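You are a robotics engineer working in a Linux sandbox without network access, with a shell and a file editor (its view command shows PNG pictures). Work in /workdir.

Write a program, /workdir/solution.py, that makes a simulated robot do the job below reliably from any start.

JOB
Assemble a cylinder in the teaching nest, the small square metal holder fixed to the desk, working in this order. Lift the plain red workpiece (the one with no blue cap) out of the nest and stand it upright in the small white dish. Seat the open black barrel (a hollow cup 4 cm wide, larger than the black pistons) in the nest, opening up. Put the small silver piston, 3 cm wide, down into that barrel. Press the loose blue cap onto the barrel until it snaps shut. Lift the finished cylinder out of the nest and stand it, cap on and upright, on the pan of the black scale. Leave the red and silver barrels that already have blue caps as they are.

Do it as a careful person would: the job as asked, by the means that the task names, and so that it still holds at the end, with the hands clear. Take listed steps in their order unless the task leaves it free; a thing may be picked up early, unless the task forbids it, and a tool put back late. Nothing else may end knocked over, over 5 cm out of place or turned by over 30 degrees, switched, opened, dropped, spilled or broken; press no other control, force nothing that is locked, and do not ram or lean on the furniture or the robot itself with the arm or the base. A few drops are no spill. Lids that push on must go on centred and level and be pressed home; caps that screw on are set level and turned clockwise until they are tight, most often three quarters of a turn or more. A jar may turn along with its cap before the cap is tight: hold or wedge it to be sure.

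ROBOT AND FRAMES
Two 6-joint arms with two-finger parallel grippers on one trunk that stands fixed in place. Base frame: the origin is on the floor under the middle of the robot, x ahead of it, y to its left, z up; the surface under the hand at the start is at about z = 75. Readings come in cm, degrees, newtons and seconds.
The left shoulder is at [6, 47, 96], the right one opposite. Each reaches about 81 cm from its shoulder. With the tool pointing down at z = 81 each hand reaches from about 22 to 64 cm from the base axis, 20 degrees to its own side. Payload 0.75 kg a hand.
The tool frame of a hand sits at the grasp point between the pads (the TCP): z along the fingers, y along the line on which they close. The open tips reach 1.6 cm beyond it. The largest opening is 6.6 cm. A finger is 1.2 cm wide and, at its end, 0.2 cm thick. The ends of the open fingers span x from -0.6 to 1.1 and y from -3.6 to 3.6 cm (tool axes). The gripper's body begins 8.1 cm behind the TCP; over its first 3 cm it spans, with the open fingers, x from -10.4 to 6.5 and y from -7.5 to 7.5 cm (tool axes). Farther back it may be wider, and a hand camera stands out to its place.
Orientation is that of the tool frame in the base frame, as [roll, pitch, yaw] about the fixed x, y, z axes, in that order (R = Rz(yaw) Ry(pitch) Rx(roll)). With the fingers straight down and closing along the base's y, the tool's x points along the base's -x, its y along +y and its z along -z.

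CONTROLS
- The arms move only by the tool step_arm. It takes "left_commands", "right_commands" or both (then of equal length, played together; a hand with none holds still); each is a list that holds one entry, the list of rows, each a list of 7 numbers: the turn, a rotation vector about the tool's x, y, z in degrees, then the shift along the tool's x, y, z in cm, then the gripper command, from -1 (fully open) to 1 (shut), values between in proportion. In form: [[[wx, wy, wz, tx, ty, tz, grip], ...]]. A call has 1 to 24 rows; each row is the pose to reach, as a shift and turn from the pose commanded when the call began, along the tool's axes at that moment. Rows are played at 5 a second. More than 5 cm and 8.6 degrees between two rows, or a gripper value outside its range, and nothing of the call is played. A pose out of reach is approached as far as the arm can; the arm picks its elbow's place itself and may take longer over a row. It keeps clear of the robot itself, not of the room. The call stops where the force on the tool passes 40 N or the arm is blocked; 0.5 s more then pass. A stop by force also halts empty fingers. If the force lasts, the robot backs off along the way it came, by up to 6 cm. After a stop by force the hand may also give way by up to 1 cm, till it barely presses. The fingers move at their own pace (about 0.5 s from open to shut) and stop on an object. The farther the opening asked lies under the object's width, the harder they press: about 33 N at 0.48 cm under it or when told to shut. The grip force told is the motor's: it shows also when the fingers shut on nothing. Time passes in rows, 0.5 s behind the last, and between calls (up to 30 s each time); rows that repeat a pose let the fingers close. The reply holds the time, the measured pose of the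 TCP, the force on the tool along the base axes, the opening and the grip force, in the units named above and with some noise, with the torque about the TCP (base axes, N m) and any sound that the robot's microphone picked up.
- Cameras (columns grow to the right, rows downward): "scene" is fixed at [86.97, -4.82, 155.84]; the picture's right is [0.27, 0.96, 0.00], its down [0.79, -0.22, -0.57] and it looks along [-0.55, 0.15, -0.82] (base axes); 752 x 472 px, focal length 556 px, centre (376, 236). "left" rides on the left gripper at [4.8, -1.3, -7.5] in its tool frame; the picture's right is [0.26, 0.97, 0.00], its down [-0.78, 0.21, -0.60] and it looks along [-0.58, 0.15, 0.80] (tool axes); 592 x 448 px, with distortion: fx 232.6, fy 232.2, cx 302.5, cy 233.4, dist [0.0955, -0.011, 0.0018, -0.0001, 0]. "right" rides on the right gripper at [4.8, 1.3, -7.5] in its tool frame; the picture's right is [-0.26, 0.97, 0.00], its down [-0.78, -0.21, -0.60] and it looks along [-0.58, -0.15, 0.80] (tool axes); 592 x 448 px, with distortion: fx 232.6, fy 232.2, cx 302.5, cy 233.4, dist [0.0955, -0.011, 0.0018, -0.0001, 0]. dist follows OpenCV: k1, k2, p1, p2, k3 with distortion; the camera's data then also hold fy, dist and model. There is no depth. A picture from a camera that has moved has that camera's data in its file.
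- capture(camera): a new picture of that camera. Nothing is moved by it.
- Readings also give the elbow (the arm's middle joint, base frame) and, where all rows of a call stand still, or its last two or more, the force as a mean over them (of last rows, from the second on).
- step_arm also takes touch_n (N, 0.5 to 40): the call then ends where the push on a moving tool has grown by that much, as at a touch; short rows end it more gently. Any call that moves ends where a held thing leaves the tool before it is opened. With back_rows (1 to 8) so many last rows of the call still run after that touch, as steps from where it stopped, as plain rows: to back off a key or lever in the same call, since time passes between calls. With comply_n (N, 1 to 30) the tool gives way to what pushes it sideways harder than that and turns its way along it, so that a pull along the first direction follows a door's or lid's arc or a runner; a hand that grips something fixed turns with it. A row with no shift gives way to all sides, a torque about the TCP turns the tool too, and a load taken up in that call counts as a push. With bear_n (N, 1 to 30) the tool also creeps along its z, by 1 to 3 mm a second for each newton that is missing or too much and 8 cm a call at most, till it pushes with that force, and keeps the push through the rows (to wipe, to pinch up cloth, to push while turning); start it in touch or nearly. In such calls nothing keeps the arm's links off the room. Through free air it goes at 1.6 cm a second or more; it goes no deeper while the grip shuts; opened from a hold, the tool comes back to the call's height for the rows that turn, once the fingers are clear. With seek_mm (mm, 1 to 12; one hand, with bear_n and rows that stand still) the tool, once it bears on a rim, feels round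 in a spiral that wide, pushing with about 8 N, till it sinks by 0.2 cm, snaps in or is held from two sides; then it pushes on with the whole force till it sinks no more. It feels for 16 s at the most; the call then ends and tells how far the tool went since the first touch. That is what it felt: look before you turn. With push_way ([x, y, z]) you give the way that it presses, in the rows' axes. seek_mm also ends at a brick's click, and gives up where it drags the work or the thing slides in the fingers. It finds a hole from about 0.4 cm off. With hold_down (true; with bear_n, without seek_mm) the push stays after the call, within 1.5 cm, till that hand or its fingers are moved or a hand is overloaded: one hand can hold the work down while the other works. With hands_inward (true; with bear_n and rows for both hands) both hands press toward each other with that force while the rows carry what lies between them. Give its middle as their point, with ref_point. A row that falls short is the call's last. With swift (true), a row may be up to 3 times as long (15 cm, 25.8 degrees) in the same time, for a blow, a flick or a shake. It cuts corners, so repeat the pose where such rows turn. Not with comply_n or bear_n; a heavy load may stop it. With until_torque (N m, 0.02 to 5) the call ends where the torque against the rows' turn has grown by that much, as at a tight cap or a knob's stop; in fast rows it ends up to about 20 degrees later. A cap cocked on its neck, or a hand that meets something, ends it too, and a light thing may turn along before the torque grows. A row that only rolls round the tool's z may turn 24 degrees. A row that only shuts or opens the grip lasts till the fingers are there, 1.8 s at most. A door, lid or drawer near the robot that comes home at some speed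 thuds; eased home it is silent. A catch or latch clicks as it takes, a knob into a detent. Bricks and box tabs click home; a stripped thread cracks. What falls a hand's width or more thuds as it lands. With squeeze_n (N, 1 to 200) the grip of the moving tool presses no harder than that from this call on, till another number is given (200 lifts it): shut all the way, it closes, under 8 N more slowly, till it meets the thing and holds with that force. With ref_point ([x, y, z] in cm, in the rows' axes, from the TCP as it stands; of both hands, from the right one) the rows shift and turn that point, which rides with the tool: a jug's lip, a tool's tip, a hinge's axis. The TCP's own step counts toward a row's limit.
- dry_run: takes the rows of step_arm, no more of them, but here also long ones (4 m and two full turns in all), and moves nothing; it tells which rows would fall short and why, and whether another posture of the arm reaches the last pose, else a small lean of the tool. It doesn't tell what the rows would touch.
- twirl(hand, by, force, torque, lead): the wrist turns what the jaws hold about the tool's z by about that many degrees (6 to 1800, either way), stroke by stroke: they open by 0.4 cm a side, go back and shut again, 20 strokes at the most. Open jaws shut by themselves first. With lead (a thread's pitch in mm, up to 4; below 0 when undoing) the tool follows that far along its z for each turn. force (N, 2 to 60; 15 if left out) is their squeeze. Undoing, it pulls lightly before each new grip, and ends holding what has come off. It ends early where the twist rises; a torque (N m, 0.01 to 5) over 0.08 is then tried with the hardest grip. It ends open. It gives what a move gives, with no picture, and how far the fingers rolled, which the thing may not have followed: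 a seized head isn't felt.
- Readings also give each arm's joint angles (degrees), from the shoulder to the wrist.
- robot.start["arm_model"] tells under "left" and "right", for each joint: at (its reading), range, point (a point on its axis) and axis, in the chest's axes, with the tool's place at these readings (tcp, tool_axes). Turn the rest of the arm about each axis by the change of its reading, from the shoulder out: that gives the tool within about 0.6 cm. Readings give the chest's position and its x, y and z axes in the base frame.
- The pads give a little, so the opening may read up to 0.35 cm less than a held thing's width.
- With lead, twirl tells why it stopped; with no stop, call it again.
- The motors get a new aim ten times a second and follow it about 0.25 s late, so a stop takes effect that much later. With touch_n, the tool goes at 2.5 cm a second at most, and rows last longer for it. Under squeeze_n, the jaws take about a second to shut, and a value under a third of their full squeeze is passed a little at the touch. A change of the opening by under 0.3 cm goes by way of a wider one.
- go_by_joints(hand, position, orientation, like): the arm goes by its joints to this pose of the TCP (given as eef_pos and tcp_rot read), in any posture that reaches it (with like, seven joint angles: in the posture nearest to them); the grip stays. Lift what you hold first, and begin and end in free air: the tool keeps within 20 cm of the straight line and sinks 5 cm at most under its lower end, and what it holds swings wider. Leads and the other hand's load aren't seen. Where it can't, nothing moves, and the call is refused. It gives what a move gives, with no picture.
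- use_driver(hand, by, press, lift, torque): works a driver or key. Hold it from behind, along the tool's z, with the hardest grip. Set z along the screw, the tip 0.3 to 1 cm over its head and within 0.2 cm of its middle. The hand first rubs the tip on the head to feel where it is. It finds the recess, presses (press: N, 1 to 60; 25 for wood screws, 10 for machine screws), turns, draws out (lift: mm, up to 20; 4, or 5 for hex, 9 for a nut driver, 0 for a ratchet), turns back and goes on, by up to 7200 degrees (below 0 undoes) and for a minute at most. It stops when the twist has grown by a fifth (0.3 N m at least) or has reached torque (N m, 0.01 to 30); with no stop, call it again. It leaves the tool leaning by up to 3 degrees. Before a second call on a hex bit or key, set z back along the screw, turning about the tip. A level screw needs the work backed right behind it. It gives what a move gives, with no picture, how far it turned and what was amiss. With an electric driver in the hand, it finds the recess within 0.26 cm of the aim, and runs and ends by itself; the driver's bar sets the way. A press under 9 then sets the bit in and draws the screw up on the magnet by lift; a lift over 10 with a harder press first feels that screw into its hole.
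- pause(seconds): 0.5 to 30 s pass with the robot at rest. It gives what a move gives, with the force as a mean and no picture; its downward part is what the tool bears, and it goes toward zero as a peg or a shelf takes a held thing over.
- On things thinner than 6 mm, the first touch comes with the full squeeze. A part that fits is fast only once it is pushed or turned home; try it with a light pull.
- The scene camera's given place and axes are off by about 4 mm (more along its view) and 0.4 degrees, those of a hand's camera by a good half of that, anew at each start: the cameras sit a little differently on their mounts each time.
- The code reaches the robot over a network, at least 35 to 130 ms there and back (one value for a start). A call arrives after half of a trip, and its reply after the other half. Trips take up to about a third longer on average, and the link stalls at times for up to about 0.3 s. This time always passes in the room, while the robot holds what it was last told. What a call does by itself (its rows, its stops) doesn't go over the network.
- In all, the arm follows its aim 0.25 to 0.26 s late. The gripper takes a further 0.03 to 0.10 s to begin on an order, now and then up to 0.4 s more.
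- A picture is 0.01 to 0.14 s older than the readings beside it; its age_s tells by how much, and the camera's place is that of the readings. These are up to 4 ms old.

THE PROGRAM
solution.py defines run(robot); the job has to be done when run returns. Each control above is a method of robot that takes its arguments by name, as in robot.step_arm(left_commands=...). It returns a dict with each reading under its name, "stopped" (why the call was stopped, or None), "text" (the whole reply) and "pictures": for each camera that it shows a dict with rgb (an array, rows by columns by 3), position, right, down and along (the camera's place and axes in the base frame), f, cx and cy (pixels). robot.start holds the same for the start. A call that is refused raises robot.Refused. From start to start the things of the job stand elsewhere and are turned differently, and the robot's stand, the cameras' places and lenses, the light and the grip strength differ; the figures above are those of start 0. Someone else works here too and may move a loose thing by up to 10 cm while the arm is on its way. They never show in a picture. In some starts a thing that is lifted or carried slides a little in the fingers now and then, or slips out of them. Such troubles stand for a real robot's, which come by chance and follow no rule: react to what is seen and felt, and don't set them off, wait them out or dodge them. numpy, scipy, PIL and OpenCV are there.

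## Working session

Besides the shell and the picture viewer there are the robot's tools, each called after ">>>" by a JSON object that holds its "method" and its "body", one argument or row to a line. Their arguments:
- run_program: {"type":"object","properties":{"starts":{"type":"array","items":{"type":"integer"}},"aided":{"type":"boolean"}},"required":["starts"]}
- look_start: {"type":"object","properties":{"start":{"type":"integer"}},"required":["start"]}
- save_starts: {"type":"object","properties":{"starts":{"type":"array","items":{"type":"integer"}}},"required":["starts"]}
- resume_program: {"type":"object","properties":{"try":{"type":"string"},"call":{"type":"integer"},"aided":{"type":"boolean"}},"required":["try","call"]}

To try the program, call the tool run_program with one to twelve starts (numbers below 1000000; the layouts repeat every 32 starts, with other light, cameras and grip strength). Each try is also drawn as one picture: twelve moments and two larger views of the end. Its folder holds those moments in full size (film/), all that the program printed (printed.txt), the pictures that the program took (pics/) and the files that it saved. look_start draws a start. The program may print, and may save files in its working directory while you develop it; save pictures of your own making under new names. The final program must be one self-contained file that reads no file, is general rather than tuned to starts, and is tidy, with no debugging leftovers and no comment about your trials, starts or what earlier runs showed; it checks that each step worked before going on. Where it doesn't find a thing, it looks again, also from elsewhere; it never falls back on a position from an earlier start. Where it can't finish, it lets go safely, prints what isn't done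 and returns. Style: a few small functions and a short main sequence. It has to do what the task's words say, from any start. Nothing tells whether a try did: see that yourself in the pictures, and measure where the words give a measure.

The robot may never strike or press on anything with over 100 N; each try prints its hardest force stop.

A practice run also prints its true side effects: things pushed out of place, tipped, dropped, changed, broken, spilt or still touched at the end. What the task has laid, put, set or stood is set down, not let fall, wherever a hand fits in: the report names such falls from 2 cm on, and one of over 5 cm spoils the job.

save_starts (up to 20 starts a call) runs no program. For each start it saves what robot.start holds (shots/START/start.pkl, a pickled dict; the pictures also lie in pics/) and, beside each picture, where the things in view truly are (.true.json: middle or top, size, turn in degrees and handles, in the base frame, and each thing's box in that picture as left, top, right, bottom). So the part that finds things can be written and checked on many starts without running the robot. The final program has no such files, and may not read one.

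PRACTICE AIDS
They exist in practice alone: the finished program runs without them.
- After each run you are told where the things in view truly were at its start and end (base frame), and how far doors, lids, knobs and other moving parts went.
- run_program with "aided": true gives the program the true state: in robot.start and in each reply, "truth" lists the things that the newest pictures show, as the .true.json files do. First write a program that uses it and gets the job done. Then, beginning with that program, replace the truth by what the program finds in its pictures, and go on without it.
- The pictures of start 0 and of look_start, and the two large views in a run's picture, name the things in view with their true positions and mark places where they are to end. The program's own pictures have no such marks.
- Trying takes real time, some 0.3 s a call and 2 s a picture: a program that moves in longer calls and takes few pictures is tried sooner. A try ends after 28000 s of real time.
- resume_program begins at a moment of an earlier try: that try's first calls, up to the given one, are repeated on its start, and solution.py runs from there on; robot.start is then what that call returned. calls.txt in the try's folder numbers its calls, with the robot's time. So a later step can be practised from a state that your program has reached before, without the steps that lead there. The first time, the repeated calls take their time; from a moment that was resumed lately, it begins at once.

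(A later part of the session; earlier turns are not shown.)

>>> {"method": "run_program", "body": {
  "starts": [1,2,4,6,7,8,9,10,11,12,13,14],
  "aided": true
}}

```text
start 1: the program ran to its end; ended at 417 s after 233 calls; force stops 0; side effects: none; picture: runs/023_start1/film.png
truly, at the start (base frame, cm): red workpiece middle [48.5, -6.5, 80.0], turned -90.0 degrees; white weighing dish top [38.4, 1.1, 75.2], turned 78.0 degrees; black cylinder barrel middle [56.9, -24.9, 76.2], turned 62.0 degrees; teaching nest on the desk top [48.5, -6.5, 78.8], turned -90.0 degrees; silver piston middle [59.7, -8.5, 76.4], turned -90.0 degrees; black cylinder barrel top [56.9, -24.9, 75.3], turned 62.0 degrees; parts scale pan top [58.8, 13.0, 76.8], turned -90.0 degrees; blue barrel cap middle [50.0, -24.0, 77.8], turned -90.0 degrees; red cylinder barrel middle [50.0, -24.0, 76.2], turned -90.0 degrees; blue barrel cap middle [50.0, -16.0, 77.8], turned -90.0 degrees; grey workpiece pallet middle [54.5, -40.0, 75.6], turned -90.0 degrees; silver cylinder barrel middle [50.0, -16.0, 76.2], turned -90.0 degrees; white weighing dish middle [38.4, 1.1, 75.6], turned 78.0 degrees; blue barrel cap middle [65.0, -24.0, 75.5], turned -90.0 degrees; parts scale tare button middle [48.4, 7.5, 76.9], slid to -0.0 (shut 0.0, open 0.2); feed key middle [68.9, -38.0, 78.4], slid to -0.0 (shut 0.0, open 0.2)
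truly, at the end (base frame, cm): red workpiece middle [38.5, 1.4, 76.6], turned -80.0 degrees; black cylinder barrel middle [57.8, 12.9, 78.0], turned 68.0 degrees; black cylinder barrel top [57.8, 12.9, 77.1], turned 68.0 degrees; parts scale pan top [58.8, 13.0, 76.8], turned -90.0 degrees; blue barrel cap middle [50.0, -24.0, 77.8], turned -90.0 degrees; red cylinder barrel middle [50.0, -24.0, 76.2], turned -90.0 degrees; blue barrel cap middle [50.0, -16.0, 77.8], turned -90.0 degrees; grey workpiece pallet middle [54.5, -40.0, 75.6], turned -90.0 degrees; silver cylinder barrel middle [50.0, -16.0, 76.2], turned -90.0 degrees; blue barrel cap middle [57.8, 12.9, 79.6], turned -59.0 degrees; parts scale middle [57.0, 13.0, 75.9], turned -90.0 degrees; cross screwdriver middle [48.5, -64.0, 76.5], turned -87.0 degrees; feed key middle [68.9, -38.0, 78.4], slid to -0.0 (shut 0.0, open 0.2); white weighing dish middle [38.5, 1.2, 75.6], turned 78.0 degrees; swing key middle [68.9, -42.5, 78.4], slid to -0.0 (shut 0.0, open 0.2); test key middle [68.9, -47.0, 78.4], slid to -0.0 (shut 0.0, open 0.2)
truly, parts that move: parts scale tare button slides from 0 (shut) to 2 (open) mm: -0 at the start, -0 to -0 on the way, -0 at the end; feed key slides from 0 (shut) to 2 (open) mm: -0 at the start, -0 to -0 on the way, -0 at the end; swing key slides from 0 (shut) to 2 (open) mm: -0 at the start, -0 to -0 on the way, -0 at the end; test key slides from 0 (shut) to 2 (open) mm: -0 at the start, -0 to -0 on the way, -0 at the end
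Setback: the left arm was stopped: stopped in row 16 (left hand): the held thing left the tool; the commanded pose is now the measured one
Setback: the finished cylinder is not at [56.9 13.7 77. ]
The cylinder is assembled and stands on the scale.

start 2: the program ran to its end; ended at 465 s after 266 calls; force stops 0; side effects: none; picture: runs/023_start2/film.png
truly, at the start (base frame, cm): red workpiece middle [47.5, -6.3, 80.0], turned 172.0 degrees; white weighing dish top [29.4, 10.7, 75.2], turned 60.0 degrees; black cylinder barrel middle [56.8, -23.7, 76.2], turned -90.0 degrees; teaching nest on the desk top [48.5, -6.5, 78.8], turned -90.0 degrees; silver piston middle [59.7, -8.5, 76.4], turned -90.0 degrees; black cylinder barrel top [56.8, -23.7, 75.3], turned -90.0 degrees; parts scale pan top [58.8, 13.0, 76.8], turned -90.0 degrees; white weighing dish middle [29.4, 10.7, 75.6], turned 60.0 degrees; blue barrel cap middle [50.0, -24.0, 77.8], turned -90.0 degrees; blue barrel cap middle [50.0, -16.0, 77.8], turned -90.0 degrees; parts scale tare button middle [48.4, 7.5, 76.9], slid to -0.0 (shut 0.0, open 0.2); red cylinder barrel middle [50.0, -24.0, 76.2], turned -90.0 degrees; silver cylinder barrel middle [50.0, -16.0, 76.2], turned -90.0 degrees; marker pen middle [54.0, 0.0, 75.9], turned -2.0 degrees; parts scale middle [57.0, 13.0, 75.9], turned -90.0 degrees; grey workpiece pallet middle [54.5, -40.0, 75.6], turned -90.0 degrees
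truly, at the end (base frame, cm): red workpiece middle [29.3, 10.6, 76.6], turned 172.0 degrees; white weighing dish top [29.4, 10.6, 75.2], turned 60.0 degrees; black cylinder barrel middle [58.4, 12.4, 78.0], turned -20.0 degrees; teaching nest on the desk top [48.5, -6.5, 78.8], turned -90.0 degrees; black cylinder barrel top [58.4, 12.4, 77.1], turned -20.0 degrees; parts scale pan top [58.8, 13.0, 76.8], turned -90.0 degrees; blue barrel cap middle [50.0, -24.0, 77.8], turned -90.0 degrees; red cylinder barrel middle [50.0, -24.0, 76.2], turned -90.0 degrees; grey workpiece pallet middle [54.5, -40.0, 75.6], turned -90.0 degrees; blue barrel cap middle [50.0, -16.0, 77.8], turned -90.0 degrees; silver cylinder barrel middle [50.0, -16.0, 76.2], turned -90.0 degrees; white weighing dish middle [29.4, 10.6, 75.6], turned 60.0 degrees; parts scale tare button middle [48.4, 7.5, 76.9], slid to -0.0 (shut 0.0, open 0.2); blue barrel cap middle [58.4, 12.4, 79.6], turned -29.0 degrees; parts scale middle [57.0, 13.0, 75.9], turned -90.0 degrees; cross screwdriver middle [48.5, -64.0, 76.5], turned -87.0 degrees
truly, parts that move: parts scale tare button slides from 0 (shut) to 2 (open) mm: -0 at the start, -0 to -0 on the way, -0 at the end; feed key slides from 0 (shut) to 2 (open) mm: -0 at the start, -0 to -0 on the way, -0 at the end
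Setback: the right arm was stopped: stopped in row 13 (right hand): the held thing left the tool; the commanded pose is now the measured one
Setback: the red workpiece is not at [27.9 11.  75.4]
Setback: the left arm was stopped: stopped in row 8 (left hand): the held thing left the tool; the commanded pose is now the measured one
Setback: the red workpiece is not at [27.9 11.  75.4]
The cylinder is assembled and stands on the scale.

start 4: the program ran to its end; ended at 321 s after 195 calls; force stops 0; side effects: none; picture: runs/023_start4/film.png
truly, at the start (base frame, cm): red workpiece middle [48.5, 3.5, 80.0], turned -90.0 degrees; white weighing dish top [39.0, 24.8, 75.2], turned 142.0 degrees; black cylinder barrel middle [57.9, -11.5, 76.2], turned -6.0 degrees; teaching nest on the desk top [48.5, 3.5, 78.8], turned -90.0 degrees; silver piston middle [59.7, 1.5, 76.4], turned -90.0 degrees; black cylinder barrel top [57.9, -11.5, 75.3], turned -6.0 degrees; parts scale pan top [58.8, 23.0, 76.8], turned -90.0 degrees; white weighing dish middle [39.0, 24.8, 75.6], turned 142.0 degrees; parts scale tare button middle [48.4, 17.5, 76.9], slid to -0.0 (shut 0.0, open 0.2); blue barrel cap middle [50.0, -6.0, 77.8], turned -90.0 degrees; blue barrel cap middle [50.0, -14.0, 77.8], turned -90.0 degrees; marker pen middle [54.0, 10.0, 75.9], turned -2.0 degrees; silver cylinder barrel middle [50.0, -6.0, 76.2], turned -90.0 degrees; red cylinder barrel middle [50.0, -14.0, 76.2], turned -90.0 degrees; parts scale middle [57.0, 23.0, 75.9], turned -90.0 degrees
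truly, at the end (base frame, cm): red workpiece middle [39.6, 24.8, 76.6], turned -125.0 degrees; white weighing dish top [39.1, 24.7, 75.2], turned 142.0 degrees; black cylinder barrel middle [58.9, 22.8, 78.0], turned 58.0 degrees; teaching nest on the desk top [48.5, 3.5, 78.8], turned -90.0 degrees; black cylinder barrel top [58.9, 22.8, 77.1], turned 58.0 degrees; parts scale pan top [58.8, 23.0, 76.8], turned -90.0 degrees; white weighing dish middle [39.1, 24.7, 75.6], turned 142.0 degrees; parts scale tare button middle [48.4, 17.5, 76.9], slid to -0.0 (shut 0.0, open 0.2); grey workpiece pallet middle [54.5, -30.0, 75.6], turned -90.0 degrees; blue barrel cap middle [58.9, 22.9, 79.7], turned -61.0 degrees; cross screwdriver middle [48.5, -54.0, 76.5], turned -87.0 degrees; blue barrel cap middle [50.0, -14.0, 77.8], turned -90.0 degrees; parts scale middle [57.0, 23.0, 75.9], turned -90.0 degrees; red cylinder barrel middle [50.0, -14.0, 76.2], turned -90.0 degrees; marker pen middle [54.0, 10.0, 75.9], turned -2.0 degrees; blue barrel cap middle [50.0, -6.0, 77.8], turned -90.0 degrees
truly, parts that move: parts scale tare button slides from 0 (shut) to 2 (open) mm: -0 at the start, -0 to -0 on the way, -0 at the end; feed key slides from 0 (shut) to 2 (open) mm: -0 at the start, -0 to -0 on the way, -0 at the end; swing key slides from 0 (shut) to 2 (open) mm: -0 at the start, -0 to -0 on the way, -0 at the end
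Setback: the black barrel is not at [ 57.9 -11.1  74.9]
The cylinder is assembled and stands on the scale.

start 6: the program ran to its end; ended at 773 s after 365 calls; force stops 0; side effects: none; picture: runs/023_start6/film.png
truly, at the start (base frame, cm): red workpiece middle [53.1, -6.2, 80.0], turned 115.0 degrees; white weighing dish top [45.3, -6.7, 75.2], turned -111.0 degrees; black cylinder barrel middle [63.8, -23.0, 76.2], turned -134.0 degrees; teaching nest on the desk top [53.5, -6.5, 78.8], turned -90.0 degrees; silver piston middle [64.7, -8.5, 76.4], turned -90.0 degrees; black cylinder barrel top [63.8, -23.0, 75.3], turned -134.0 degrees; parts scale pan top [63.8, 13.0, 76.8], turned -90.0 degrees; white weighing dish middle [45.3, -6.7, 75.6], turned -111.0 degrees; parts scale tare button middle [53.4, 7.5, 76.9], slid to -0.0 (shut 0.0, open 0.2); blue barrel cap middle [55.0, -16.0, 77.8], turned -90.0 degrees; blue barrel cap middle [55.0, -24.0, 77.8], turned -90.0 degrees; silver cylinder barrel middle [55.0, -16.0, 76.2], turned -90.0 degrees; red cylinder barrel middle [55.0, -24.0, 76.2], turned -90.0 degrees; marker pen middle [59.0, 0.0, 75.9], turned -2.0 degrees; parts scale middle [62.0, 13.0, 75.9], turned -90.0 degrees
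truly, at the end (base frame, cm): red workpiece middle [45.6, -6.3, 76.6], turned 105.0 degrees; white weighing dish top [45.4, -6.7, 75.2], turned -111.0 degrees; black cylinder barrel middle [64.7, 12.1, 78.0], turned -130.0 degrees; teaching nest on the desk top [53.5, -6.5, 78.8], turned -90.0 degrees; black cylinder barrel top [64.7, 12.1, 77.1], turned -130.0 degrees; parts scale pan top [63.8, 13.0, 76.8], turned -90.0 degrees; blue barrel cap middle [55.0, -24.0, 77.8], turned -90.0 degrees; red cylinder barrel middle [55.0, -24.0, 76.2], turned -90.0 degrees; blue barrel cap middle [55.0, -16.0, 77.8], turned -90.0 degrees; grey workpiece pallet middle [59.5, -40.0, 75.6], turned -90.0 degrees; silver cylinder barrel middle [55.0, -16.0, 76.2], turned -90.0 degrees; white weighing dish middle [45.4, -6.7, 75.6], turned -111.0 degrees; parts scale tare button middle [53.4, 7.5, 76.9], slid to -0.0 (shut 0.0, open 0.2); parts scale middle [62.0, 13.0, 75.9], turned -90.0 degrees; cross screwdriver middle [53.5, -64.0, 76.5], turned -87.0 degrees; blue barrel cap middle [64.7, 12.1, 79.6], turned -80.0 degrees
truly, parts that move: parts scale tare button slides from 0 (shut) to 2 (open) mm: -0 at the start, -0 to -0 on the way, -0 at the end; feed key slides from 0 (shut) to 2 (open) mm: -0 at the start, -0 to -0 on the way, -0 at the end; swing key slides from 0 (shut) to 2 (open) mm: -0 at the start, -0 to -0 on the way, -0 at the end
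Setback: the black barrel does not go down
Setback: the black barrel is not at [53.4 -6.5 78.4]
Setback: the finished cylinder does not stand on the scale
Setback: the finished cylinder is not at [64.9  9.9 75.2]
Setback: the finished cylinder does not stand on the scale
Setback: the finished cylinder is not at [68.2 14.3 75.2]
Setback: the finished cylinder does not stand on the scale
Setback: the finished cylinder is not at [69.9 16.  75.2]
Setback: the finished cylinder does not stand on the scale
Setback: the finished cylinder is out of reach
Setback: the finished cylinder does not stand on the scale
Setback: the finished cylinder is out of reach
Setback: the finished cylinder does not stand on the scale
Not done: stand the cylinder on the scale

start 7: the program ran to its end; ended at 386 s after 229 calls; force stops 0; side effects: none; picture: runs/023_start7/film.png
truly, at the start (base frame, cm): red workpiece middle [47.9, -1.9, 80.0], turned 158.0 degrees; white weighing dish top [31.3, 8.0, 75.2], turned -75.0 degrees; black cylinder barrel middle [56.6, -17.7, 76.2], turned 66.0 degrees; teaching nest on the desk top [48.5, -1.5, 78.8], turned -90.0 degrees; silver piston middle [59.7, -3.5, 76.4], turned -90.0 degrees; black cylinder barrel top [56.6, -17.7, 75.3], turned 66.0 degrees; parts scale pan top [58.8, 18.0, 76.8], turned -90.0 degrees; white weighing dish middle [31.3, 8.0, 75.6], turned -75.0 degrees; blue barrel cap middle [50.0, -19.0, 77.8], turned -90.0 degrees; blue barrel cap middle [50.0, -11.0, 77.8], turned -90.0 degrees; red cylinder barrel middle [50.0, -19.0, 76.2], turned -90.0 degrees; parts scale tare button middle [48.4, 12.5, 76.9], slid to -0.0 (shut 0.0, open 0.2); silver cylinder barrel middle [50.0, -11.0,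 76.2], turned -90.0 degrees; marker pen middle [54.0, 5.0, 75.9], turned -2.0 degrees; parts scale middle [57.0, 18.0, 75.9], turned -90.0 degrees; grey workpiece pallet middle [54.5, -35.0, 75.6], turned -90.0 degrees
truly, at the end (base frame, cm): red workpiece middle [31.6, 8.2, 76.6], turned 177.0 degrees; white weighing dish top [31.4, 8.1, 75.2], turned -75.0 degrees; black cylinder barrel middle [57.3, 17.7, 78.0], turned 96.0 degrees; teaching nest on the desk top [48.5, -1.5, 78.8], turned -90.0 degrees; black cylinder barrel top [57.3, 17.7, 77.1], turned 96.0 degrees; parts scale pan top [58.8, 18.0, 76.8], turned -90.0 degrees; blue barrel cap middle [50.0, -19.0, 77.8], turned -90.0 degrees; grey workpiece pallet middle [54.5, -35.0, 75.6], turned -90.0 degrees; red cylinder barrel middle [50.0, -19.0, 76.2], turned -90.0 degrees; parts scale tare button middle [48.4, 12.5, 76.9], slid to -0.0 (shut 0.0, open 0.2); blue barrel cap middle [57.3, 17.7, 79.6], turned -79.0 degrees; blue barrel cap middle [50.0, -11.0, 77.8], turned -90.0 degrees; white weighing dish middle [31.4, 8.1, 75.6], turned -75.0 degrees; parts scale middle [57.0, 18.0, 75.9], turned -90.0 degrees; cross screwdriver middle [48.5, -59.0, 76.5], turned -87.0 degrees; silver cylinder barrel middle [50.0, -11.0, 76.2], turned -90.0 degrees
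truly, parts that move: parts scale tare button slides from 0 (shut) to 2 (open) mm: -0 at the start, -0 to -0 on the way, -0 at the end; feed key slides from 0 (shut) to 2 (open) mm: -0 at the start, -0 to -0 on the way, -0 at the end
Setback: the silver piston is not at [60.  -3.5 75.2]
Setback: the black barrel is not at [48.4 -1.4 78.8]
Setback: the piston is not in the barrel
The cylinder is assembled and stands on the scale.

start 8: the program ran to its end; ended at 750 s after 422 calls; force stops 0; side effects: none; picture: runs/023_start8/film.png
truly, at the start (base frame, cm): red workpiece middle [48.5, -6.5, 80.0], turned -90.0 degrees; white weighing dish top [40.0, 7.6, 75.2], turned 102.0 degrees; black cylinder barrel middle [58.8, -23.0, 76.2], turned 23.0 degrees; teaching nest on the desk top [48.5, -6.5, 78.8], turned -90.0 degrees; silver piston middle [59.7, -8.5, 76.4], turned -90.0 degrees; black cylinder barrel top [58.8, -23.0, 75.3], turned 23.0 degrees; parts scale pan top [58.8, 13.0, 76.8], turned -90.0 degrees; white weighing dish middle [40.0, 7.6, 75.6], turned 102.0 degrees; parts scale tare button middle [48.4, 7.5, 76.9], slid to -0.0 (shut 0.0, open 0.2); blue barrel cap middle [50.0, -24.0, 77.8], turned -90.0 degrees; red cylinder barrel middle [50.0, -24.0, 76.2], turned -90.0 degrees; blue barrel cap middle [50.0, -16.0, 77.8], turned -90.0 degrees; silver cylinder barrel middle [50.0, -16.0, 76.2], turned -90.0 degrees; marker pen middle [54.0, 0.0, 75.9], turned -2.0 degrees; parts scale middle [57.0, 13.0, 75.9], turned -90.0 degrees; grey workpiece pallet middle [54.5, -40.0, 75.6], turned -90.0 degrees
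truly, at the end (base frame, cm): red workpiece middle [40.3, 7.9, 76.6], turned -76.0 degrees; white weighing dish top [40.1, 7.7, 75.2], turned 102.0 degrees; black cylinder barrel middle [46.6, -6.8, 80.0], turned 47.0 degrees; teaching nest on the desk top [48.5, -6.5, 78.8], turned -90.0 degrees; silver piston middle [46.6, -6.8, 80.2], turned -102.0 degrees; black cylinder barrel top [46.6, -6.8, 79.1], turned 47.0 degrees; parts scale pan top [58.8, 13.0, 76.8], turned -90.0 degrees; blue barrel cap middle [50.0, -24.0, 77.8], turned -90.0 degrees; red cylinder barrel middle [50.0, -24.0, 76.2], turned -90.0 degrees; grey workpiece pallet middle [54.5, -40.0, 75.6], turned -90.0 degrees; blue barrel cap middle [50.0, -16.0, 77.8], turned -90.0 degrees; silver cylinder barrel middle [50.0, -16.0, 76.2], turned -90.0 degrees; white weighing dish middle [40.1, 7.7, 75.6], turned 102.0 degrees; parts scale tare button middle [48.4, 7.5, 76.9], slid to -0.0 (shut 0.0, open 0.2); parts scale middle [57.0, 13.0, 75.9], turned -90.0 degrees; blue barrel cap middle [58.4, 13.1, 77.3], turned 10.0 degrees
truly, parts that move: parts scale tare button slides from 0 (shut) to 2 (open) mm: -0 at the start, -0 to -0 on the way, -0 at the end; feed key slides from 0 (shut) to 2 (open) mm: -0 at the start, -0 to -0 on the way, -0 at the end
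Setback: the left arm was stopped: stopped in row 8 (left hand): the held thing left the tool; the commanded pose is now the measured one
Setback: the scale is not at [57.8 13.3 75.1]
Setback: the finished cylinder is not at [57.2 13.4 77. ]
Setback: the finished cylinder is not at [57.7 12.9 76.9]
Setback: the finished cylinder is not at [57.3 13.4 76.8]
Setback: the finished cylinder is not at [59.1 13.5 76.7]
Setback: the finished cylinder is not at [59.1 13.9 76.6]
Not done: stand the cylinder on the scale

start 9: the program ran to its end; ended at 304 s after 184 calls; force stops 0; side effects: none; picture: runs/023_start9/film.png
truly, at the start (base frame, cm): red workpiece middle [43.5, -1.5, 80.0], turned -90.0 degrees; white weighing dish top [29.6, 6.7, 75.2], turned -127.0 degrees; black cylinder barrel middle [66.5, -19.5, 76.2], turned 108.0 degrees; teaching nest on the desk top [43.5, -1.5, 78.8], turned -90.0 degrees; silver piston middle [54.7, -3.5, 76.4], turned -90.0 degrees; black cylinder barrel top [66.5, -19.5, 75.3], turned 108.0 degrees; parts scale pan top [53.8, 18.0, 76.8], turned -90.0 degrees; parts scale tare button middle [43.4, 12.5, 76.9], slid to -0.0 (shut 0.0, open 0.2); white weighing dish middle [29.6, 6.7, 75.6], turned -127.0 degrees; blue barrel cap middle [45.0, -19.0, 77.8], turned -90.0 degrees; marker pen middle [49.0, 5.0, 75.9], turned -2.0 degrees; blue barrel cap middle [45.0, -11.0, 77.8], turned -90.0 degrees; red cylinder barrel middle [45.0, -19.0, 76.2], turned -90.0 degrees; parts scale middle [52.0, 18.0, 75.9], turned -90.0 degrees; silver cylinder barrel middle [45.0, -11.0, 76.2], turned -90.0 degrees; yellow piston tray middle [57.0, -6.0, 75.8], turned -90.0 degrees
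truly, at the end (base frame, cm): red workpiece middle [29.7, 7.0, 76.6], turned -74.0 degrees; white weighing dish top [29.7, 6.8, 75.2], turned -127.0 degrees; black cylinder barrel middle [52.3, 17.7, 78.0], turned -161.0 degrees; teaching nest on the desk top [43.5, -1.5, 78.8], turned -90.0 degrees; black cylinder barrel top [52.3, 17.7, 77.1], turned -161.0 degrees; parts scale pan top [53.8, 18.0, 76.8], turned -90.0 degrees; grey workpiece pallet middle [49.5, -35.0, 75.6], turned -90.0 degrees; blue barrel cap middle [45.0, -19.0, 77.8], turned -90.0 degrees; red cylinder barrel middle [45.0, -19.0, 76.2], turned -90.0 degrees; blue barrel cap middle [52.3, 17.7, 79.6], turned -48.0 degrees; parts scale tare button middle [43.4, 12.5, 76.9], slid to -0.0 (shut 0.0, open 0.2); parts scale middle [52.0, 18.0, 75.9], turned -90.0 degrees; blue barrel cap middle [45.0, -11.0, 77.8], turned -90.0 degrees; silver cylinder barrel middle [45.0, -11.0, 76.2], turned -90.0 degrees; cross screwdriver middle [43.5, -59.0, 76.5], turned -87.0 degrees; feed key middle [63.9, -33.0, 78.4], slid to -0.0 (shut 0.0, open 0.2)
truly, parts that move: parts scale tare button slides from 0 (shut) to 2 (open) mm: -0 at the start, -0 to -0 on the way, -0 at the end; feed key slides from 0 (shut) to 2 (open) mm: -0 at the start, -0 to -0 on the way, -0 at the end; swing key slides from 0 (shut) to 2 (open) mm: -0 at the start, -0 to -0 on the way, -0 at the end
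The cylinder is assembled and stands on the scale.

start 10: the program ran to its end; ended at 336 s after 197 calls; force stops 0; side effects: none; picture: runs/023_start10/film.png
truly, at the start (base frame, cm): red workpiece middle [48.5, -6.5, 80.0], turned -90.0 degrees; white weighing dish top [34.9, 16.6, 75.2], turned 35.0 degrees; black cylinder barrel middle [58.5, -20.9, 76.2], turned -67.0 degrees; teaching nest on the desk top [48.5, -6.5, 78.8], turned -90.0 degrees; silver piston middle [59.7, -8.5, 76.4], turned -90.0 degrees; black cylinder barrel top [58.5, -20.9, 75.3], turned -67.0 degrees; parts scale pan top [58.8, 13.0, 76.8], turned -90.0 degrees; white weighing dish middle [34.9, 16.6, 75.6], turned 35.0 degrees; blue barrel cap middle [50.0, -24.0, 77.8], turned -90.0 degrees; blue barrel cap middle [50.0, -16.0, 77.8], turned -90.0 degrees; red cylinder barrel middle [50.0, -24.0, 76.2], turned -90.0 degrees; silver cylinder barrel middle [50.0, -16.0, 76.2], turned -90.0 degrees; parts scale tare button middle [48.4, 7.5, 76.9], slid to -0.0 (shut 0.0, open 0.2); parts scale middle [57.0, 13.0, 75.9], turned -90.0 degrees; marker pen middle [54.0, 0.0, 75.9], turned -2.0 degrees; grey workpiece pallet middle [54.5, -40.0, 75.6], turned -90.0 degrees
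truly, at the end (base frame, cm): red workpiece middle [35.0, 16.8, 76.6], turned -129.0 degrees; white weighing dish top [34.9, 16.6, 75.2], turned 35.0 degrees; black cylinder barrel middle [56.8, 12.6, 78.0], turned -87.0 degrees; teaching nest on the desk top [48.5, -6.5, 78.8], turned -90.0 degrees; black cylinder barrel top [56.8, 12.6, 77.1], turned -87.0 degrees; parts scale pan top [58.8, 13.0, 76.8], turned -90.0 degrees; blue barrel cap middle [50.0, -24.0, 77.8], turned -90.0 degrees; white weighing dish middle [34.9, 16.6, 75.6], turned 35.0 degrees; red cylinder barrel middle [50.0, -24.0, 76.2], turned -90.0 degrees; grey workpiece pallet middle [54.5, -40.0, 75.6], turned -90.0 degrees; blue barrel cap middle [50.0, -16.0, 77.8], turned -90.0 degrees; silver cylinder barrel middle [50.0, -16.0, 76.2], turned -90.0 degrees; blue barrel cap middle [56.8, 12.6, 79.6], turned -88.0 degrees; parts scale tare button middle [48.4, 7.5, 76.9], slid to -0.0 (shut 0.0, open 0.2); parts scale middle [57.0, 13.0, 75.9], turned -90.0 degrees; cross screwdriver middle [48.5, -64.0, 76.5], turned -87.0 degrees
truly, parts that move: parts scale tare button slides from 0 (shut) to 2 (open) mm: -0 at the start, -0 to -0 on the way, -0 at the end; feed key slides from 0 (shut) to 2 (open) mm: -0 at the start, -0 to -0 on the way, -0 at the end
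The cylinder is assembled and stands on the scale.

start 11: the program ran to its end; ended at 309 s after 180 calls; force stops 0; side effects: none; picture: runs/023_start11/film.png
truly, at the start (base frame, cm): red workpiece middle [48.5, -1.5, 80.0], turned -90.0 degrees; white weighing dish top [38.8, 13.4, 75.2], turned 175.0 degrees; black cylinder barrel middle [55.6, -17.6, 76.2], turned -5.0 degrees; teaching nest on the desk top [48.5, -1.5, 78.8], turned -90.0 degrees; silver piston middle [59.7, -3.5, 76.4], turned -90.0 degrees; black cylinder barrel top [55.6, -17.6, 75.3], turned -5.0 degrees; parts scale pan top [58.8, 18.0, 76.8], turned -90.0 degrees; white weighing dish middle [38.8, 13.4, 75.6], turned 175.0 degrees; parts scale tare button middle [48.4, 12.5, 76.9], slid to -0.0 (shut 0.0, open 0.2); marker pen middle [54.0, 5.0, 75.9], turned -2.0 degrees; parts scale middle [57.0, 18.0, 75.9], turned -90.0 degrees; blue barrel cap middle [50.0, -11.0, 77.8], turned -90.0 degrees; silver cylinder barrel middle [50.0, -11.0, 76.2], turned -90.0 degrees; blue barrel cap middle [50.0, -19.0, 77.8], turned -90.0 degrees; red cylinder barrel middle [50.0, -19.0, 76.2], turned -90.0 degrees; yellow piston tray middle [62.0, -6.0, 75.8], turned -90.0 degrees
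truly, at the end (base frame, cm): red workpiece middle [39.1, 13.2, 76.6], turned -134.0 degrees; white weighing dish top [38.8, 13.4, 75.2], turned 175.0 degrees; black cylinder barrel middle [57.3, 17.8, 78.0], turned 41.0 degrees; teaching nest on the desk top [48.5, -1.5, 78.8], turned -90.0 degrees; black cylinder barrel top [57.3, 17.8, 77.1], turned 41.0 degrees; parts scale pan top [58.8, 18.0, 76.8], turned -90.0 degrees; blue barrel cap middle [50.0, -19.0, 77.8], turned -90.0 degrees; grey workpiece pallet middle [54.5, -35.0, 75.6], turned -90.0 degrees; red cylinder barrel middle [50.0, -19.0, 76.2], turned -90.0 degrees; white weighing dish middle [38.8, 13.4, 75.6], turned 175.0 degrees; parts scale tare button middle [48.4, 12.5, 76.9], slid to -0.0 (shut 0.0, open 0.2); blue barrel cap middle [57.3, 17.8, 79.5], turned -7.0 degrees; blue barrel cap middle [50.0, -11.0, 77.8], turned -90.0 degrees; parts scale middle [57.0, 18.0, 75.9], turned -90.0 degrees; cross screwdriver middle [48.5, -59.0, 76.5], turned -87.0 degrees; silver cylinder barrel middle [50.0, -11.0, 76.2], turned -90.0 degrees
truly, parts that move: parts scale tare button slides from 0 (shut) to 2 (open) mm: -0 at the start, -0 to -0 on the way, -0 at the end; feed key slides from 0 (shut) to 2 (open) mm: -0 at the start, -0 to -0 on the way, -0 at the end
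The cylinder is assembled and stands on the scale.

start 12: the program ran to its end; ended at 381 s after 210 calls; force stops 0; side effects: none; picture: runs/023_start12/film.png
truly, at the start (base frame, cm): red workpiece middle [43.5, -1.5, 80.0], turned -90.0 degrees; white weighing dish top [23.1, 1.2, 75.2], turned -161.0 degrees; black cylinder barrel middle [51.0, -18.6, 76.2], turned 73.0 degrees; teaching nest on the desk top [43.5, -1.5, 78.8], turned -90.0 degrees; silver piston middle [54.7, -3.5, 76.4], turned -90.0 degrees; black cylinder barrel top [51.0, -18.6, 75.3], turned 73.0 degrees; parts scale pan top [53.8, 18.0, 76.8], turned -90.0 degrees; parts scale tare button middle [43.4, 12.5, 76.9], slid to -0.0 (shut 0.0, open 0.2); white weighing dish middle [23.1, 1.2, 75.6], turned -161.0 degrees; marker pen middle [49.0, 5.0, 75.9], turned -2.0 degrees; blue barrel cap middle [45.0, -19.0, 77.8], turned -90.0 degrees; red cylinder barrel middle [45.0, -19.0, 76.2], turned -90.0 degrees; grey workpiece pallet middle [49.5, -35.0, 75.6], turned -90.0 degrees; parts scale middle [52.0, 18.0, 75.9], turned -90.0 degrees; blue barrel cap middle [45.0, -11.0, 77.8], turned -90.0 degrees; silver cylinder barrel middle [45.0, -11.0, 76.2], turned -90.0 degrees
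truly, at the end (base frame, cm): red workpiece middle [23.4, 1.7, 76.6], turned -43.0 degrees; white weighing dish top [23.2, 1.4, 75.2], turned -161.0 degrees; black cylinder barrel middle [52.2, 17.9, 78.0], turned 95.0 degrees; teaching nest on the desk top [43.5, -1.5, 78.8], turned -90.0 degrees; black cylinder barrel top [52.2, 17.9, 77.1], turned 95.0 degrees; parts scale pan top [53.8, 18.0, 76.8], turned -90.0 degrees; blue barrel cap middle [45.0, -19.0, 77.8], turned -90.0 degrees; grey workpiece pallet middle [49.5, -35.0, 75.6], turned -90.0 degrees; red cylinder barrel middle [45.0, -19.0, 76.2], turned -90.0 degrees; blue barrel cap middle [52.3, 17.9, 79.5], turned -64.0 degrees; parts scale tare button middle [43.4, 12.5, 76.9], slid to -0.0 (shut 0.0, open 0.2); parts scale middle [52.0, 18.0, 75.9], turned -90.0 degrees; blue barrel cap middle [45.0, -11.0, 77.8], turned -90.0 degrees; silver cylinder barrel middle [45.0, -11.0, 76.2], turned -90.0 degrees; cross screwdriver middle [43.5, -59.0, 76.5], turned -87.0 degrees; feed key middle [63.9, -33.0, 78.4], slid to -0.0 (shut 0.0, open 0.2)
truly, parts that move: parts scale tare button slides from 0 (shut) to 2 (open) mm: -0 at the start, -0 to -0 on the way, -0 at the end; feed key slides from 0 (shut) to 2 (open) mm: -0 at the start, -0 to -0 on the way, -0 at the end; swing key slides from 0 (shut) to 2 (open) mm: -0 at the start, -0 to -0 on the way, -0 at the end
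Setback: the loose blue cap is not at [45.7 -9.8 75.2]
Setback: the loose blue cap is not at [ 45.7 -18.1  75.2]
The cylinder is assembled and stands on the scale.

start 13: the program ran to its end; ended at 305 s after 185 calls; force stops 0; side effects: none; picture: runs/023_start13/film.png
truly, at the start (base frame, cm): red workpiece middle [48.5, -1.5, 80.0], turned -90.0 degrees; white weighing dish top [28.5, 2.6, 75.2], turned -29.0 degrees; black cylinder barrel middle [56.2, -18.0, 76.2], turned 8.0 degrees; teaching nest on the desk top [48.5, -1.5, 78.8], turned -90.0 degrees; silver piston middle [59.7, -3.5, 76.4], turned -90.0 degrees; black cylinder barrel top [56.2, -18.0, 75.3], turned 8.0 degrees; parts scale pan top [58.8, 18.0, 76.8], turned -90.0 degrees; blue barrel cap middle [50.0, -19.0, 77.8], turned -90.0 degrees; white weighing dish middle [28.5, 2.6, 75.6], turned -29.0 degrees; blue barrel cap middle [50.0, -11.0, 77.8], turned -90.0 degrees; red cylinder barrel middle [50.0, -19.0, 76.2], turned -90.0 degrees; parts scale tare button middle [48.4, 12.5, 76.9], slid to -0.0 (shut 0.0, open 0.2); silver cylinder barrel middle [50.0, -11.0, 76.2], turned -90.0 degrees; marker pen middle [54.0, 5.0, 75.9], turned -2.0 degrees; grey workpiece pallet middle [54.5, -35.0, 75.6], turned -90.0 degrees; parts scale middle [57.0, 18.0, 75.9], turned -90.0 degrees
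truly, at the end (base frame, cm): red workpiece middle [28.6, 2.9, 76.6], turned -41.0 degrees; white weighing dish top [28.5, 2.7, 75.2], turned -29.0 degrees; black cylinder barrel middle [57.5, 17.2, 78.0], turned 19.0 degrees; teaching nest on the desk top [48.5, -1.5, 78.8], turned -90.0 degrees; black cylinder barrel top [57.5, 17.2, 77.1], turned 19.0 degrees; parts scale pan top [58.8, 18.0, 76.8], turned -90.0 degrees; blue barrel cap middle [50.0, -19.0, 77.8], turned -90.0 degrees; grey workpiece pallet middle [54.5, -35.0, 75.6], turned -90.0 degrees; red cylinder barrel middle [50.0, -19.0, 76.2], turned -90.0 degrees; parts scale tare button middle [48.4, 12.5, 76.9], slid to -0.0 (shut 0.0, open 0.2); blue barrel cap middle [57.5, 17.2, 79.6], turned -47.0 degrees; blue barrel cap middle [50.0, -11.0, 77.8], turned -90.0 degrees; parts scale middle [57.0, 18.0, 75.9], turned -90.0 degrees; cross screwdriver middle [48.5, -59.0, 76.5], turned -87.0 degrees; silver cylinder barrel middle [50.0, -11.0, 76.2], turned -90.0 degrees; white weighing dish middle [28.5, 2.7, 75.6], turned -29.0 degrees
truly, parts that move: parts scale tare button slides from 0 (shut) to 2 (open) mm: -0 at the start, -0 to -0 on the way, -0 at the end; feed key slides from 0 (shut) to 2 (open) mm: -0 at the start, -0 to -0 on the way, -0 at the end; swing key slides from 0 (shut) to 2 (open) mm: -0 at the start, -0 to -0 on the way, -0 at the end
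The cylinder is assembled and stands on the scale.

start 14: the program ran to its end; ended at 330 s after 197 calls; force stops 0; side effects: none; picture: runs/023_start14/film.png
truly, at the start (base frame, cm): red workpiece middle [53.5, -6.5, 80.0], turned -90.0 degrees; white weighing dish top [38.8, 0.7, 75.2], turned -31.0 degrees; black cylinder barrel middle [61.9, -21.0, 76.2], turned 92.0 degrees; teaching nest on the desk top [53.5, -6.5, 78.8], turned -90.0 degrees; silver piston middle [64.7, -8.5, 76.4], turned -90.0 degrees; black cylinder barrel top [61.9, -21.0, 75.3], turned 92.0 degrees; parts scale pan top [63.8, 13.0, 76.8], turned -90.0 degrees; white weighing dish middle [38.8, 0.7, 75.6], turned -31.0 degrees; parts scale tare button middle [53.4, 7.5, 76.9], slid to -0.0 (shut 0.0, open 0.2); blue barrel cap middle [55.0, -16.0, 77.8], turned -90.0 degrees; blue barrel cap middle [55.0, -24.0, 77.8], turned -90.0 degrees; marker pen middle [59.0, 0.0, 75.9], turned -2.0 degrees; parts scale middle [62.0, 13.0, 75.9], turned -90.0 degrees; silver cylinder barrel middle [55.0, -16.0, 76.2], turned -90.0 degrees; red cylinder barrel middle [55.0, -24.0, 76.2], turned -90.0 degrees
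truly, at the end (base frame, cm): red workpiece middle [39.0, 0.8, 76.6], turned -78.0 degrees; white weighing dish top [38.9, 0.8, 75.2], turned -31.0 degrees; black cylinder barrel middle [62.6, 12.6, 78.0], turned 128.0 degrees; teaching nest on the desk top [53.5, -6.5, 78.8], turned -90.0 degrees; black cylinder barrel top [62.6, 12.6, 77.1], turned 128.0 degrees; parts scale pan top [63.8, 13.0, 76.8], turned -90.0 degrees; blue barrel cap middle [55.0, -24.0, 77.8], turned -90.0 degrees; red cylinder barrel middle [55.0, -24.0, 76.2], turned -90.0 degrees; blue barrel cap middle [55.0, -16.0, 77.8], turned -90.0 degrees; grey workpiece pallet middle [59.5, -40.0, 75.6], turned -90.0 degrees; silver cylinder barrel middle [55.0, -16.0, 76.2], turned -90.0 degrees; parts scale tare button middle [53.4, 7.5, 76.9], slid to -0.0 (shut 0.0, open 0.2); blue barrel cap middle [62.6, 12.6, 79.6], turned -16.0 degrees; white weighing dish middle [38.9, 0.8, 75.6], turned -31.0 degrees; parts scale middle [62.0, 13.0, 75.9], turned -90.0 degrees; cross screwdriver middle [53.5, -64.0, 76.5], turned -87.0 degrees
truly, parts that move: parts scale tare button slides from 0 (shut) to 2 (open) mm: -0 at the start, -0 to -0 on the way, -0 at the end; feed key slides from 0 (shut) to 2 (open) mm: -0 at the start, -0 to -0 on the way, -0 at the end
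The cylinder is assembled and stands on the scale.
```

```bash
cd /workdir; cat > tmp/n.sh <<'EOF'
#!/bin/bash
# n.sh RUN_start a b : notes between calls
cat /workdir/runs/$1*/notes.txt | grep -v "steer\|sink\|\[\]$" | sed 's/  */ /g; s/\[ /[/g' | cut -c1-${4:-150} | awk -F'[][]' -v a=$2 -v b=$3 '$2>=a && $2<=b'
EOF
chmod +x tmp/n.sh; cat > tmp/t.py <<'EOF'
import pickle,sys,glob,numpy as np
L=pickle.load(open(glob.glob(f'/workdir/runs/{sys.argv[1]}*/log.pkl')[0],'rb'))
names=dict(w='red workpiece',b='black cylinder barrel',p='silver piston',c='blue barrel cap',d='white weighing dish')
for i in range(int(sys.argv[2]),int(sys.argv[3])+1):
    e=L[i]; r=e['r']; T=r.get('truth',[]); h='left' if 'left_commands' in e['kw'] or e['kw'].get('hand')=='left' else 'right'
    if e['call']=='capture': print(i,'capture',e['kw']['camera']); continue
    print(i,e['call'][:4],h[0],len(e['kw'].get(h+'_commands',[[]])[0]),r.get('clock'),r.get(h+'_eef_pos'),r.get(h+'_finger_gap'),r.get('heard',''),(r.get('stopped') or '')[:14],*[f"{k}{t['centre']}/{t['tilt']}" for k in sys.argv[4] for t in T if t['name']==names[k] and 'centre' in t and not (k=='c' and t['centre'][2]==77.8 and t['turn']==-90)] if 0 else [f"{k}{t['centre']}/{t['tilt']}" for k in sys.argv[4] for t in T if t['name']==names[k] and 'centre' in t and not (k=='c' and t['centre'][2]==77.8)])
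EOF
tmp/n.sh 023_start8 125 215; python3 tmp/t.py 023_start8 140 182 bc
```

```text
[126] right held [0.91 -0.02 2.14] [-0.47 0.01 -0.88] 0.94 3.84
[126] right follow black barrel [48.46 -5.27 79.08] [0.55 1.04] 0.71 skew [-0.87 2.32 1.82]
[128] right held [0.91 -0.02 2.14] [-0.47 0.01 -0.88] 0.92 3.84
[128] right follow black barrel [48.45 -5.25 79.02] [0.32 0.6 ] 0.71 skew [-1. 1.87 1.86]
[134] slide [-0.12 -0.17 0.06] 
[135] slide [0.01 -0.07 0.06] 
[136] slide [0.27 0.19 0.14] 
[142] press 8 [-0.06 -0.03 -0.3 ] snap
[147] right measure finished cylinder [48.32 -5.2 79.21] [0.1 -0.9] 0.8
[147] inspect finished cylinder [-0.13 -0.09 0.17]
[149] sight scale [(0.85, 0.85, [57.2, 13.4, 75.2])]
[150] sight finished cylinder [(0.69, 0.69, [48.3, -5.9, 78.8])]
[150] plan finished cylinder left [(3.1, 40, [48.0, 53.0, 61.0, 24.0, 30.0, -36.0]), (2.2, 40, [26.0, 46.0, 79.0, 50.0, 31.0, -76.0])]
[153] left calibrate [0.2 -0. -0.22] 0.99
[153] left measure finished cylinder [48.74 -5.42 78.81] [3.86 1.35] 0.73
[155] left follow finished cylinder [49.15 -5.4 78.92] [0.19 -0.02] 0.78 skew [-3.15 -0.31 2.6 ]
[157] left follow finished cylinder [49.19 -5.4 78.92] [-0.01 0.12] 0.82 skew [-3.27 -0.4 2.7 ]
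[162] left follow finished cylinder [49.21 -5.36 78.91] [-0.06 0.3 ] 0.78 skew [-3.31 -0.29 2.73]
[162] grasp [-0.01 -0.06 0.01] [1.61 -0.06 2.63]
[165] TROUBLE the left arm was stopped: stopped in row 8 (left hand): the held thing left the tool; the commanded pose is now the measured one
[169] sight scale [(0.85, 0.85, [57.2, 13.4, 75.2])]
[170] sight finished cylinder [(0.69, 0.69, [46.1, -6.6, 78.8])]
[170] plan finished cylinder left [(2.3, 40, [48.0, 52.0, 63.0, 31.0, 32.0, -40.0]), (2.1, 40, [25.0, 47.0, 77.0, 50.0, 36.0, -74.0])]
[173] left measure finished cylinder [47.01 -5.88 79.04] [0.32 -0.79] 0.65
[175] left follow finished cylinder [47.01 -6.22 79.02] [0.09 0.62] 0.78 skew [-3.33 -0.83 2.79]
[177] left follow finished cylinder [47.02 -6.12 79.04] [-0.11 0.01] 0.78 skew [-3.58 -0.29 2.97]
[179] left follow finished cylinder [47. -6.08 79.03] [-0.05 0.04] 0.76 skew [-3.51 -0.25 2.9 ]
[180] grasp [-0.02 0.03 -0.14] [1.46 0.01 2.56]
[184] left held [1.42 0.01 2.62] [-0.63 -0. -0.77] 0.68 3.89
[186] left held [1.39 0.01 2.66] [-0.63 -0. -0.78] 0.67 3.89
[186] left measure scale [57.77 13.19 74.99] [-0.78 0.38] 0.95
[188] left held [1.39 0.02 2.67] [-0.63 -0. -0.78] 0.63 3.89
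[188] left follow scale [57.79 13.25 75.05] [-0.81 0.34] 0.97 skew [-3.48 -0.19 2.88]
[190] left held [1.37 0.03 2.7 ] [-0.63 -0. -0.78] 0.66 3.89
[190] left follow scale [57.69 13.08 75.16] [-0.87 0.61] 0.0 skew [-3.48 -0.19 2.88]
[191] left held [1.37 0.03 2.69] [-0.63 -0. -0.78] 0.65 3.89
[191] left measure scale [58.51 12. 74.67] [-1.45 1.23] 0.61
[198] set down [0.17 -0.42 0.93]
[201] TROUBLE the scale is not at [57.8 13.3 75.1]
[203] left measure finished cylinder [57.25 13.36 77. ] [0. 0.] 0
[205] left measure finished cylinder [57.25 13.36 77. ] [0. 0.] 0
[205] TROUBLE the finished cylinder is not at [57.2 13.4 77. ]
[213] sight scale [(0.94, 0.94, [56.5, 14.8, 75.2]), (0.41, 0.41, [61.6, 14.8, 75.2])]
[215] sight finished cylinder [(0.74, 0.74, [46.3, -7.0, 78.8])]
[215] plan finished cylinder left [(2.6, 40, [48.0, 53.0, 60.0, 30.0, 33.0, -39.0]), (2.1, 40, [24.0, 45.0, 81.0, 52.0, 35.0, -77.0])]
140 step r 1 234.6 [48.42, -5.17, 83.74] 4.99   b[48.6, -6.0, 80.0]/0 c[48.6, -6.0, 81.7]/0
141 step r 3 235.8 [48.48, -5.16, 83.74] 3.79   b[48.6, -6.0, 80.1]/0 c[48.6, -5.9, 81.7]/0
142 step r 5 237.4 [48.42, -5.2, 83.54] 3.79 snap  b[48.5, -6.0, 80.0]/0 c[48.5, -6.0, 81.5]/0
143 step r 1 238.2 [48.45, -5.19, 83.59] 3.79   b[48.5, -6.0, 80.0]/0 c[48.5, -6.0, 81.6]/0
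144 step r 3 239.4 [48.44, -5.12, 83.58] 5.18   b[48.5, -6.0, 80.0]/0 c[48.5, -6.0, 81.6]/0
145 step r 10 242.1 [48.4, -5.17, 86.33] 5.18   b[48.5, -6.0, 80.0]/0 c[48.5, -6.0, 81.6]/0
146 step r 8 244.3 [46.92, -6.8, 86.21] 6.59   b[48.5, -6.0, 80.0]/0 c[48.5, -6.0, 81.6]/0
147 capture right
148 step r 24 250.0 [35.21, -33.92, 97.73] 6.59   b[48.5, -6.0, 80.0]/0 c[48.5, -6.0, 81.6]/0
149 capture scene
150 capture scene
151 step l 24 257.4 [47.2, -3.31, 86.4] 6.59   b[48.5, -6.0, 80.0]/0 c[48.5, -6.0, 81.6]/0
152 step l 2 258.4 [47.23, -3.35, 86.42] 6.59   b[48.5, -6.0, 80.0]/0 c[48.5, -6.0, 81.6]/0
153 capture left
154 step l 10 261.7 [49.07, -4.68, 84.78] 5.6   b[48.5, -6.0, 80.0]/0 c[48.5, -6.0, 81.6]/0
155 capture left
156 step l 6 263.6 [48.99, -5.02, 83.0] 5.6   b[48.5, -6.0, 80.0]/0 c[48.5, -6.0, 81.6]/0
157 capture left
158 step l 5 265.4 [49.03, -5.1, 82.17] 5.58   b[48.5, -6.0, 80.0]/0 c[48.5, -6.0, 81.6]/0
159 step l 5 267.0 [49.01, -5.1, 82.12] 5.58   b[48.5, -6.0, 80.0]/0 c[48.5, -6.0, 81.6]/0
160 step l 5 268.6 [48.96, -5.1, 82.1] 5.6   b[48.5, -6.0, 80.0]/0 c[48.5, -6.0, 81.6]/0
161 step l 5 270.2 [48.92, -5.05, 82.03] 5.58   b[48.5, -6.0, 80.0]/0 c[48.5, -6.0, 81.6]/0
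162 capture left
163 step l 1 271.2 [48.92, -5.03, 82.03] 5.58   b[48.5, -6.0, 80.0]/0 c[48.5, -6.0, 81.6]/0
164 step l 3 272.9 [49.01, -4.99, 82.1] 3.92 pop  b[48.6, -6.0, 80.1]/0 c[48.6, -6.0, 81.6]/0
165 step l 8 275.4 [49.07, -5.13, 85.42] 0.0  stopped in row b[46.3, -6.7, 80.0]/0 c[46.3, -6.7, 81.7]/0
166 go_b l 0 276.3 [49.02, -5.07, 85.36] 0.0   b[46.3, -6.7, 80.0]/0 c[46.3, -6.7, 81.7]/0
167 step l 24 281.7 [37.8, 31.05, 97.66] 6.59   b[46.3, -6.7, 80.0]/0 c[46.3, -6.7, 81.7]/0
168 step l 6 283.5 [35.35, 33.83, 97.88] 6.59   b[46.3, -6.7, 80.0]/0 c[46.3, -6.7, 81.7]/0
169 capture scene
170 capture scene
171 step l 24 291.1 [45.08, -4.3, 86.56] 6.59   b[46.3, -6.7, 80.0]/0 c[46.3, -6.7, 81.7]/0
172 step l 2 292.1 [45.11, -4.33, 86.55] 6.59   b[46.3, -6.7, 80.0]/0 c[46.3, -6.7, 81.7]/0
173 capture left
174 step l 10 295.1 [46.85, -5.41, 85.02] 5.6   b[46.3, -6.7, 80.0]/0 c[46.3, -6.7, 81.7]/0
175 capture left
176 step l 6 297.1 [46.88, -5.76, 83.04] 5.6   b[46.3, -6.7, 80.0]/0 c[46.3, -6.7, 81.7]/0
177 capture left
178 step l 5 298.9 [46.83, -5.74, 81.95] 5.6   b[46.3, -6.7, 80.0]/0 c[46.3, -6.7, 81.7]/0
179 capture left
180 step l 5 300.6 [46.81, -5.61, 81.93] 5.6   b[46.3, -6.7, 80.0]/0 c[46.3, -6.7, 81.7]/0
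181 step l 1 301.6 [46.84, -5.6, 81.97] 5.6   b[46.3, -6.7, 80.0]/0 c[46.3, -6.7, 81.7]/0
182 step l 3 302.8 [46.85, -5.59, 82.09] 3.89   b[46.4, -6.7, 80.0]/0 c[46.4, -6.7, 81.7]/0
```

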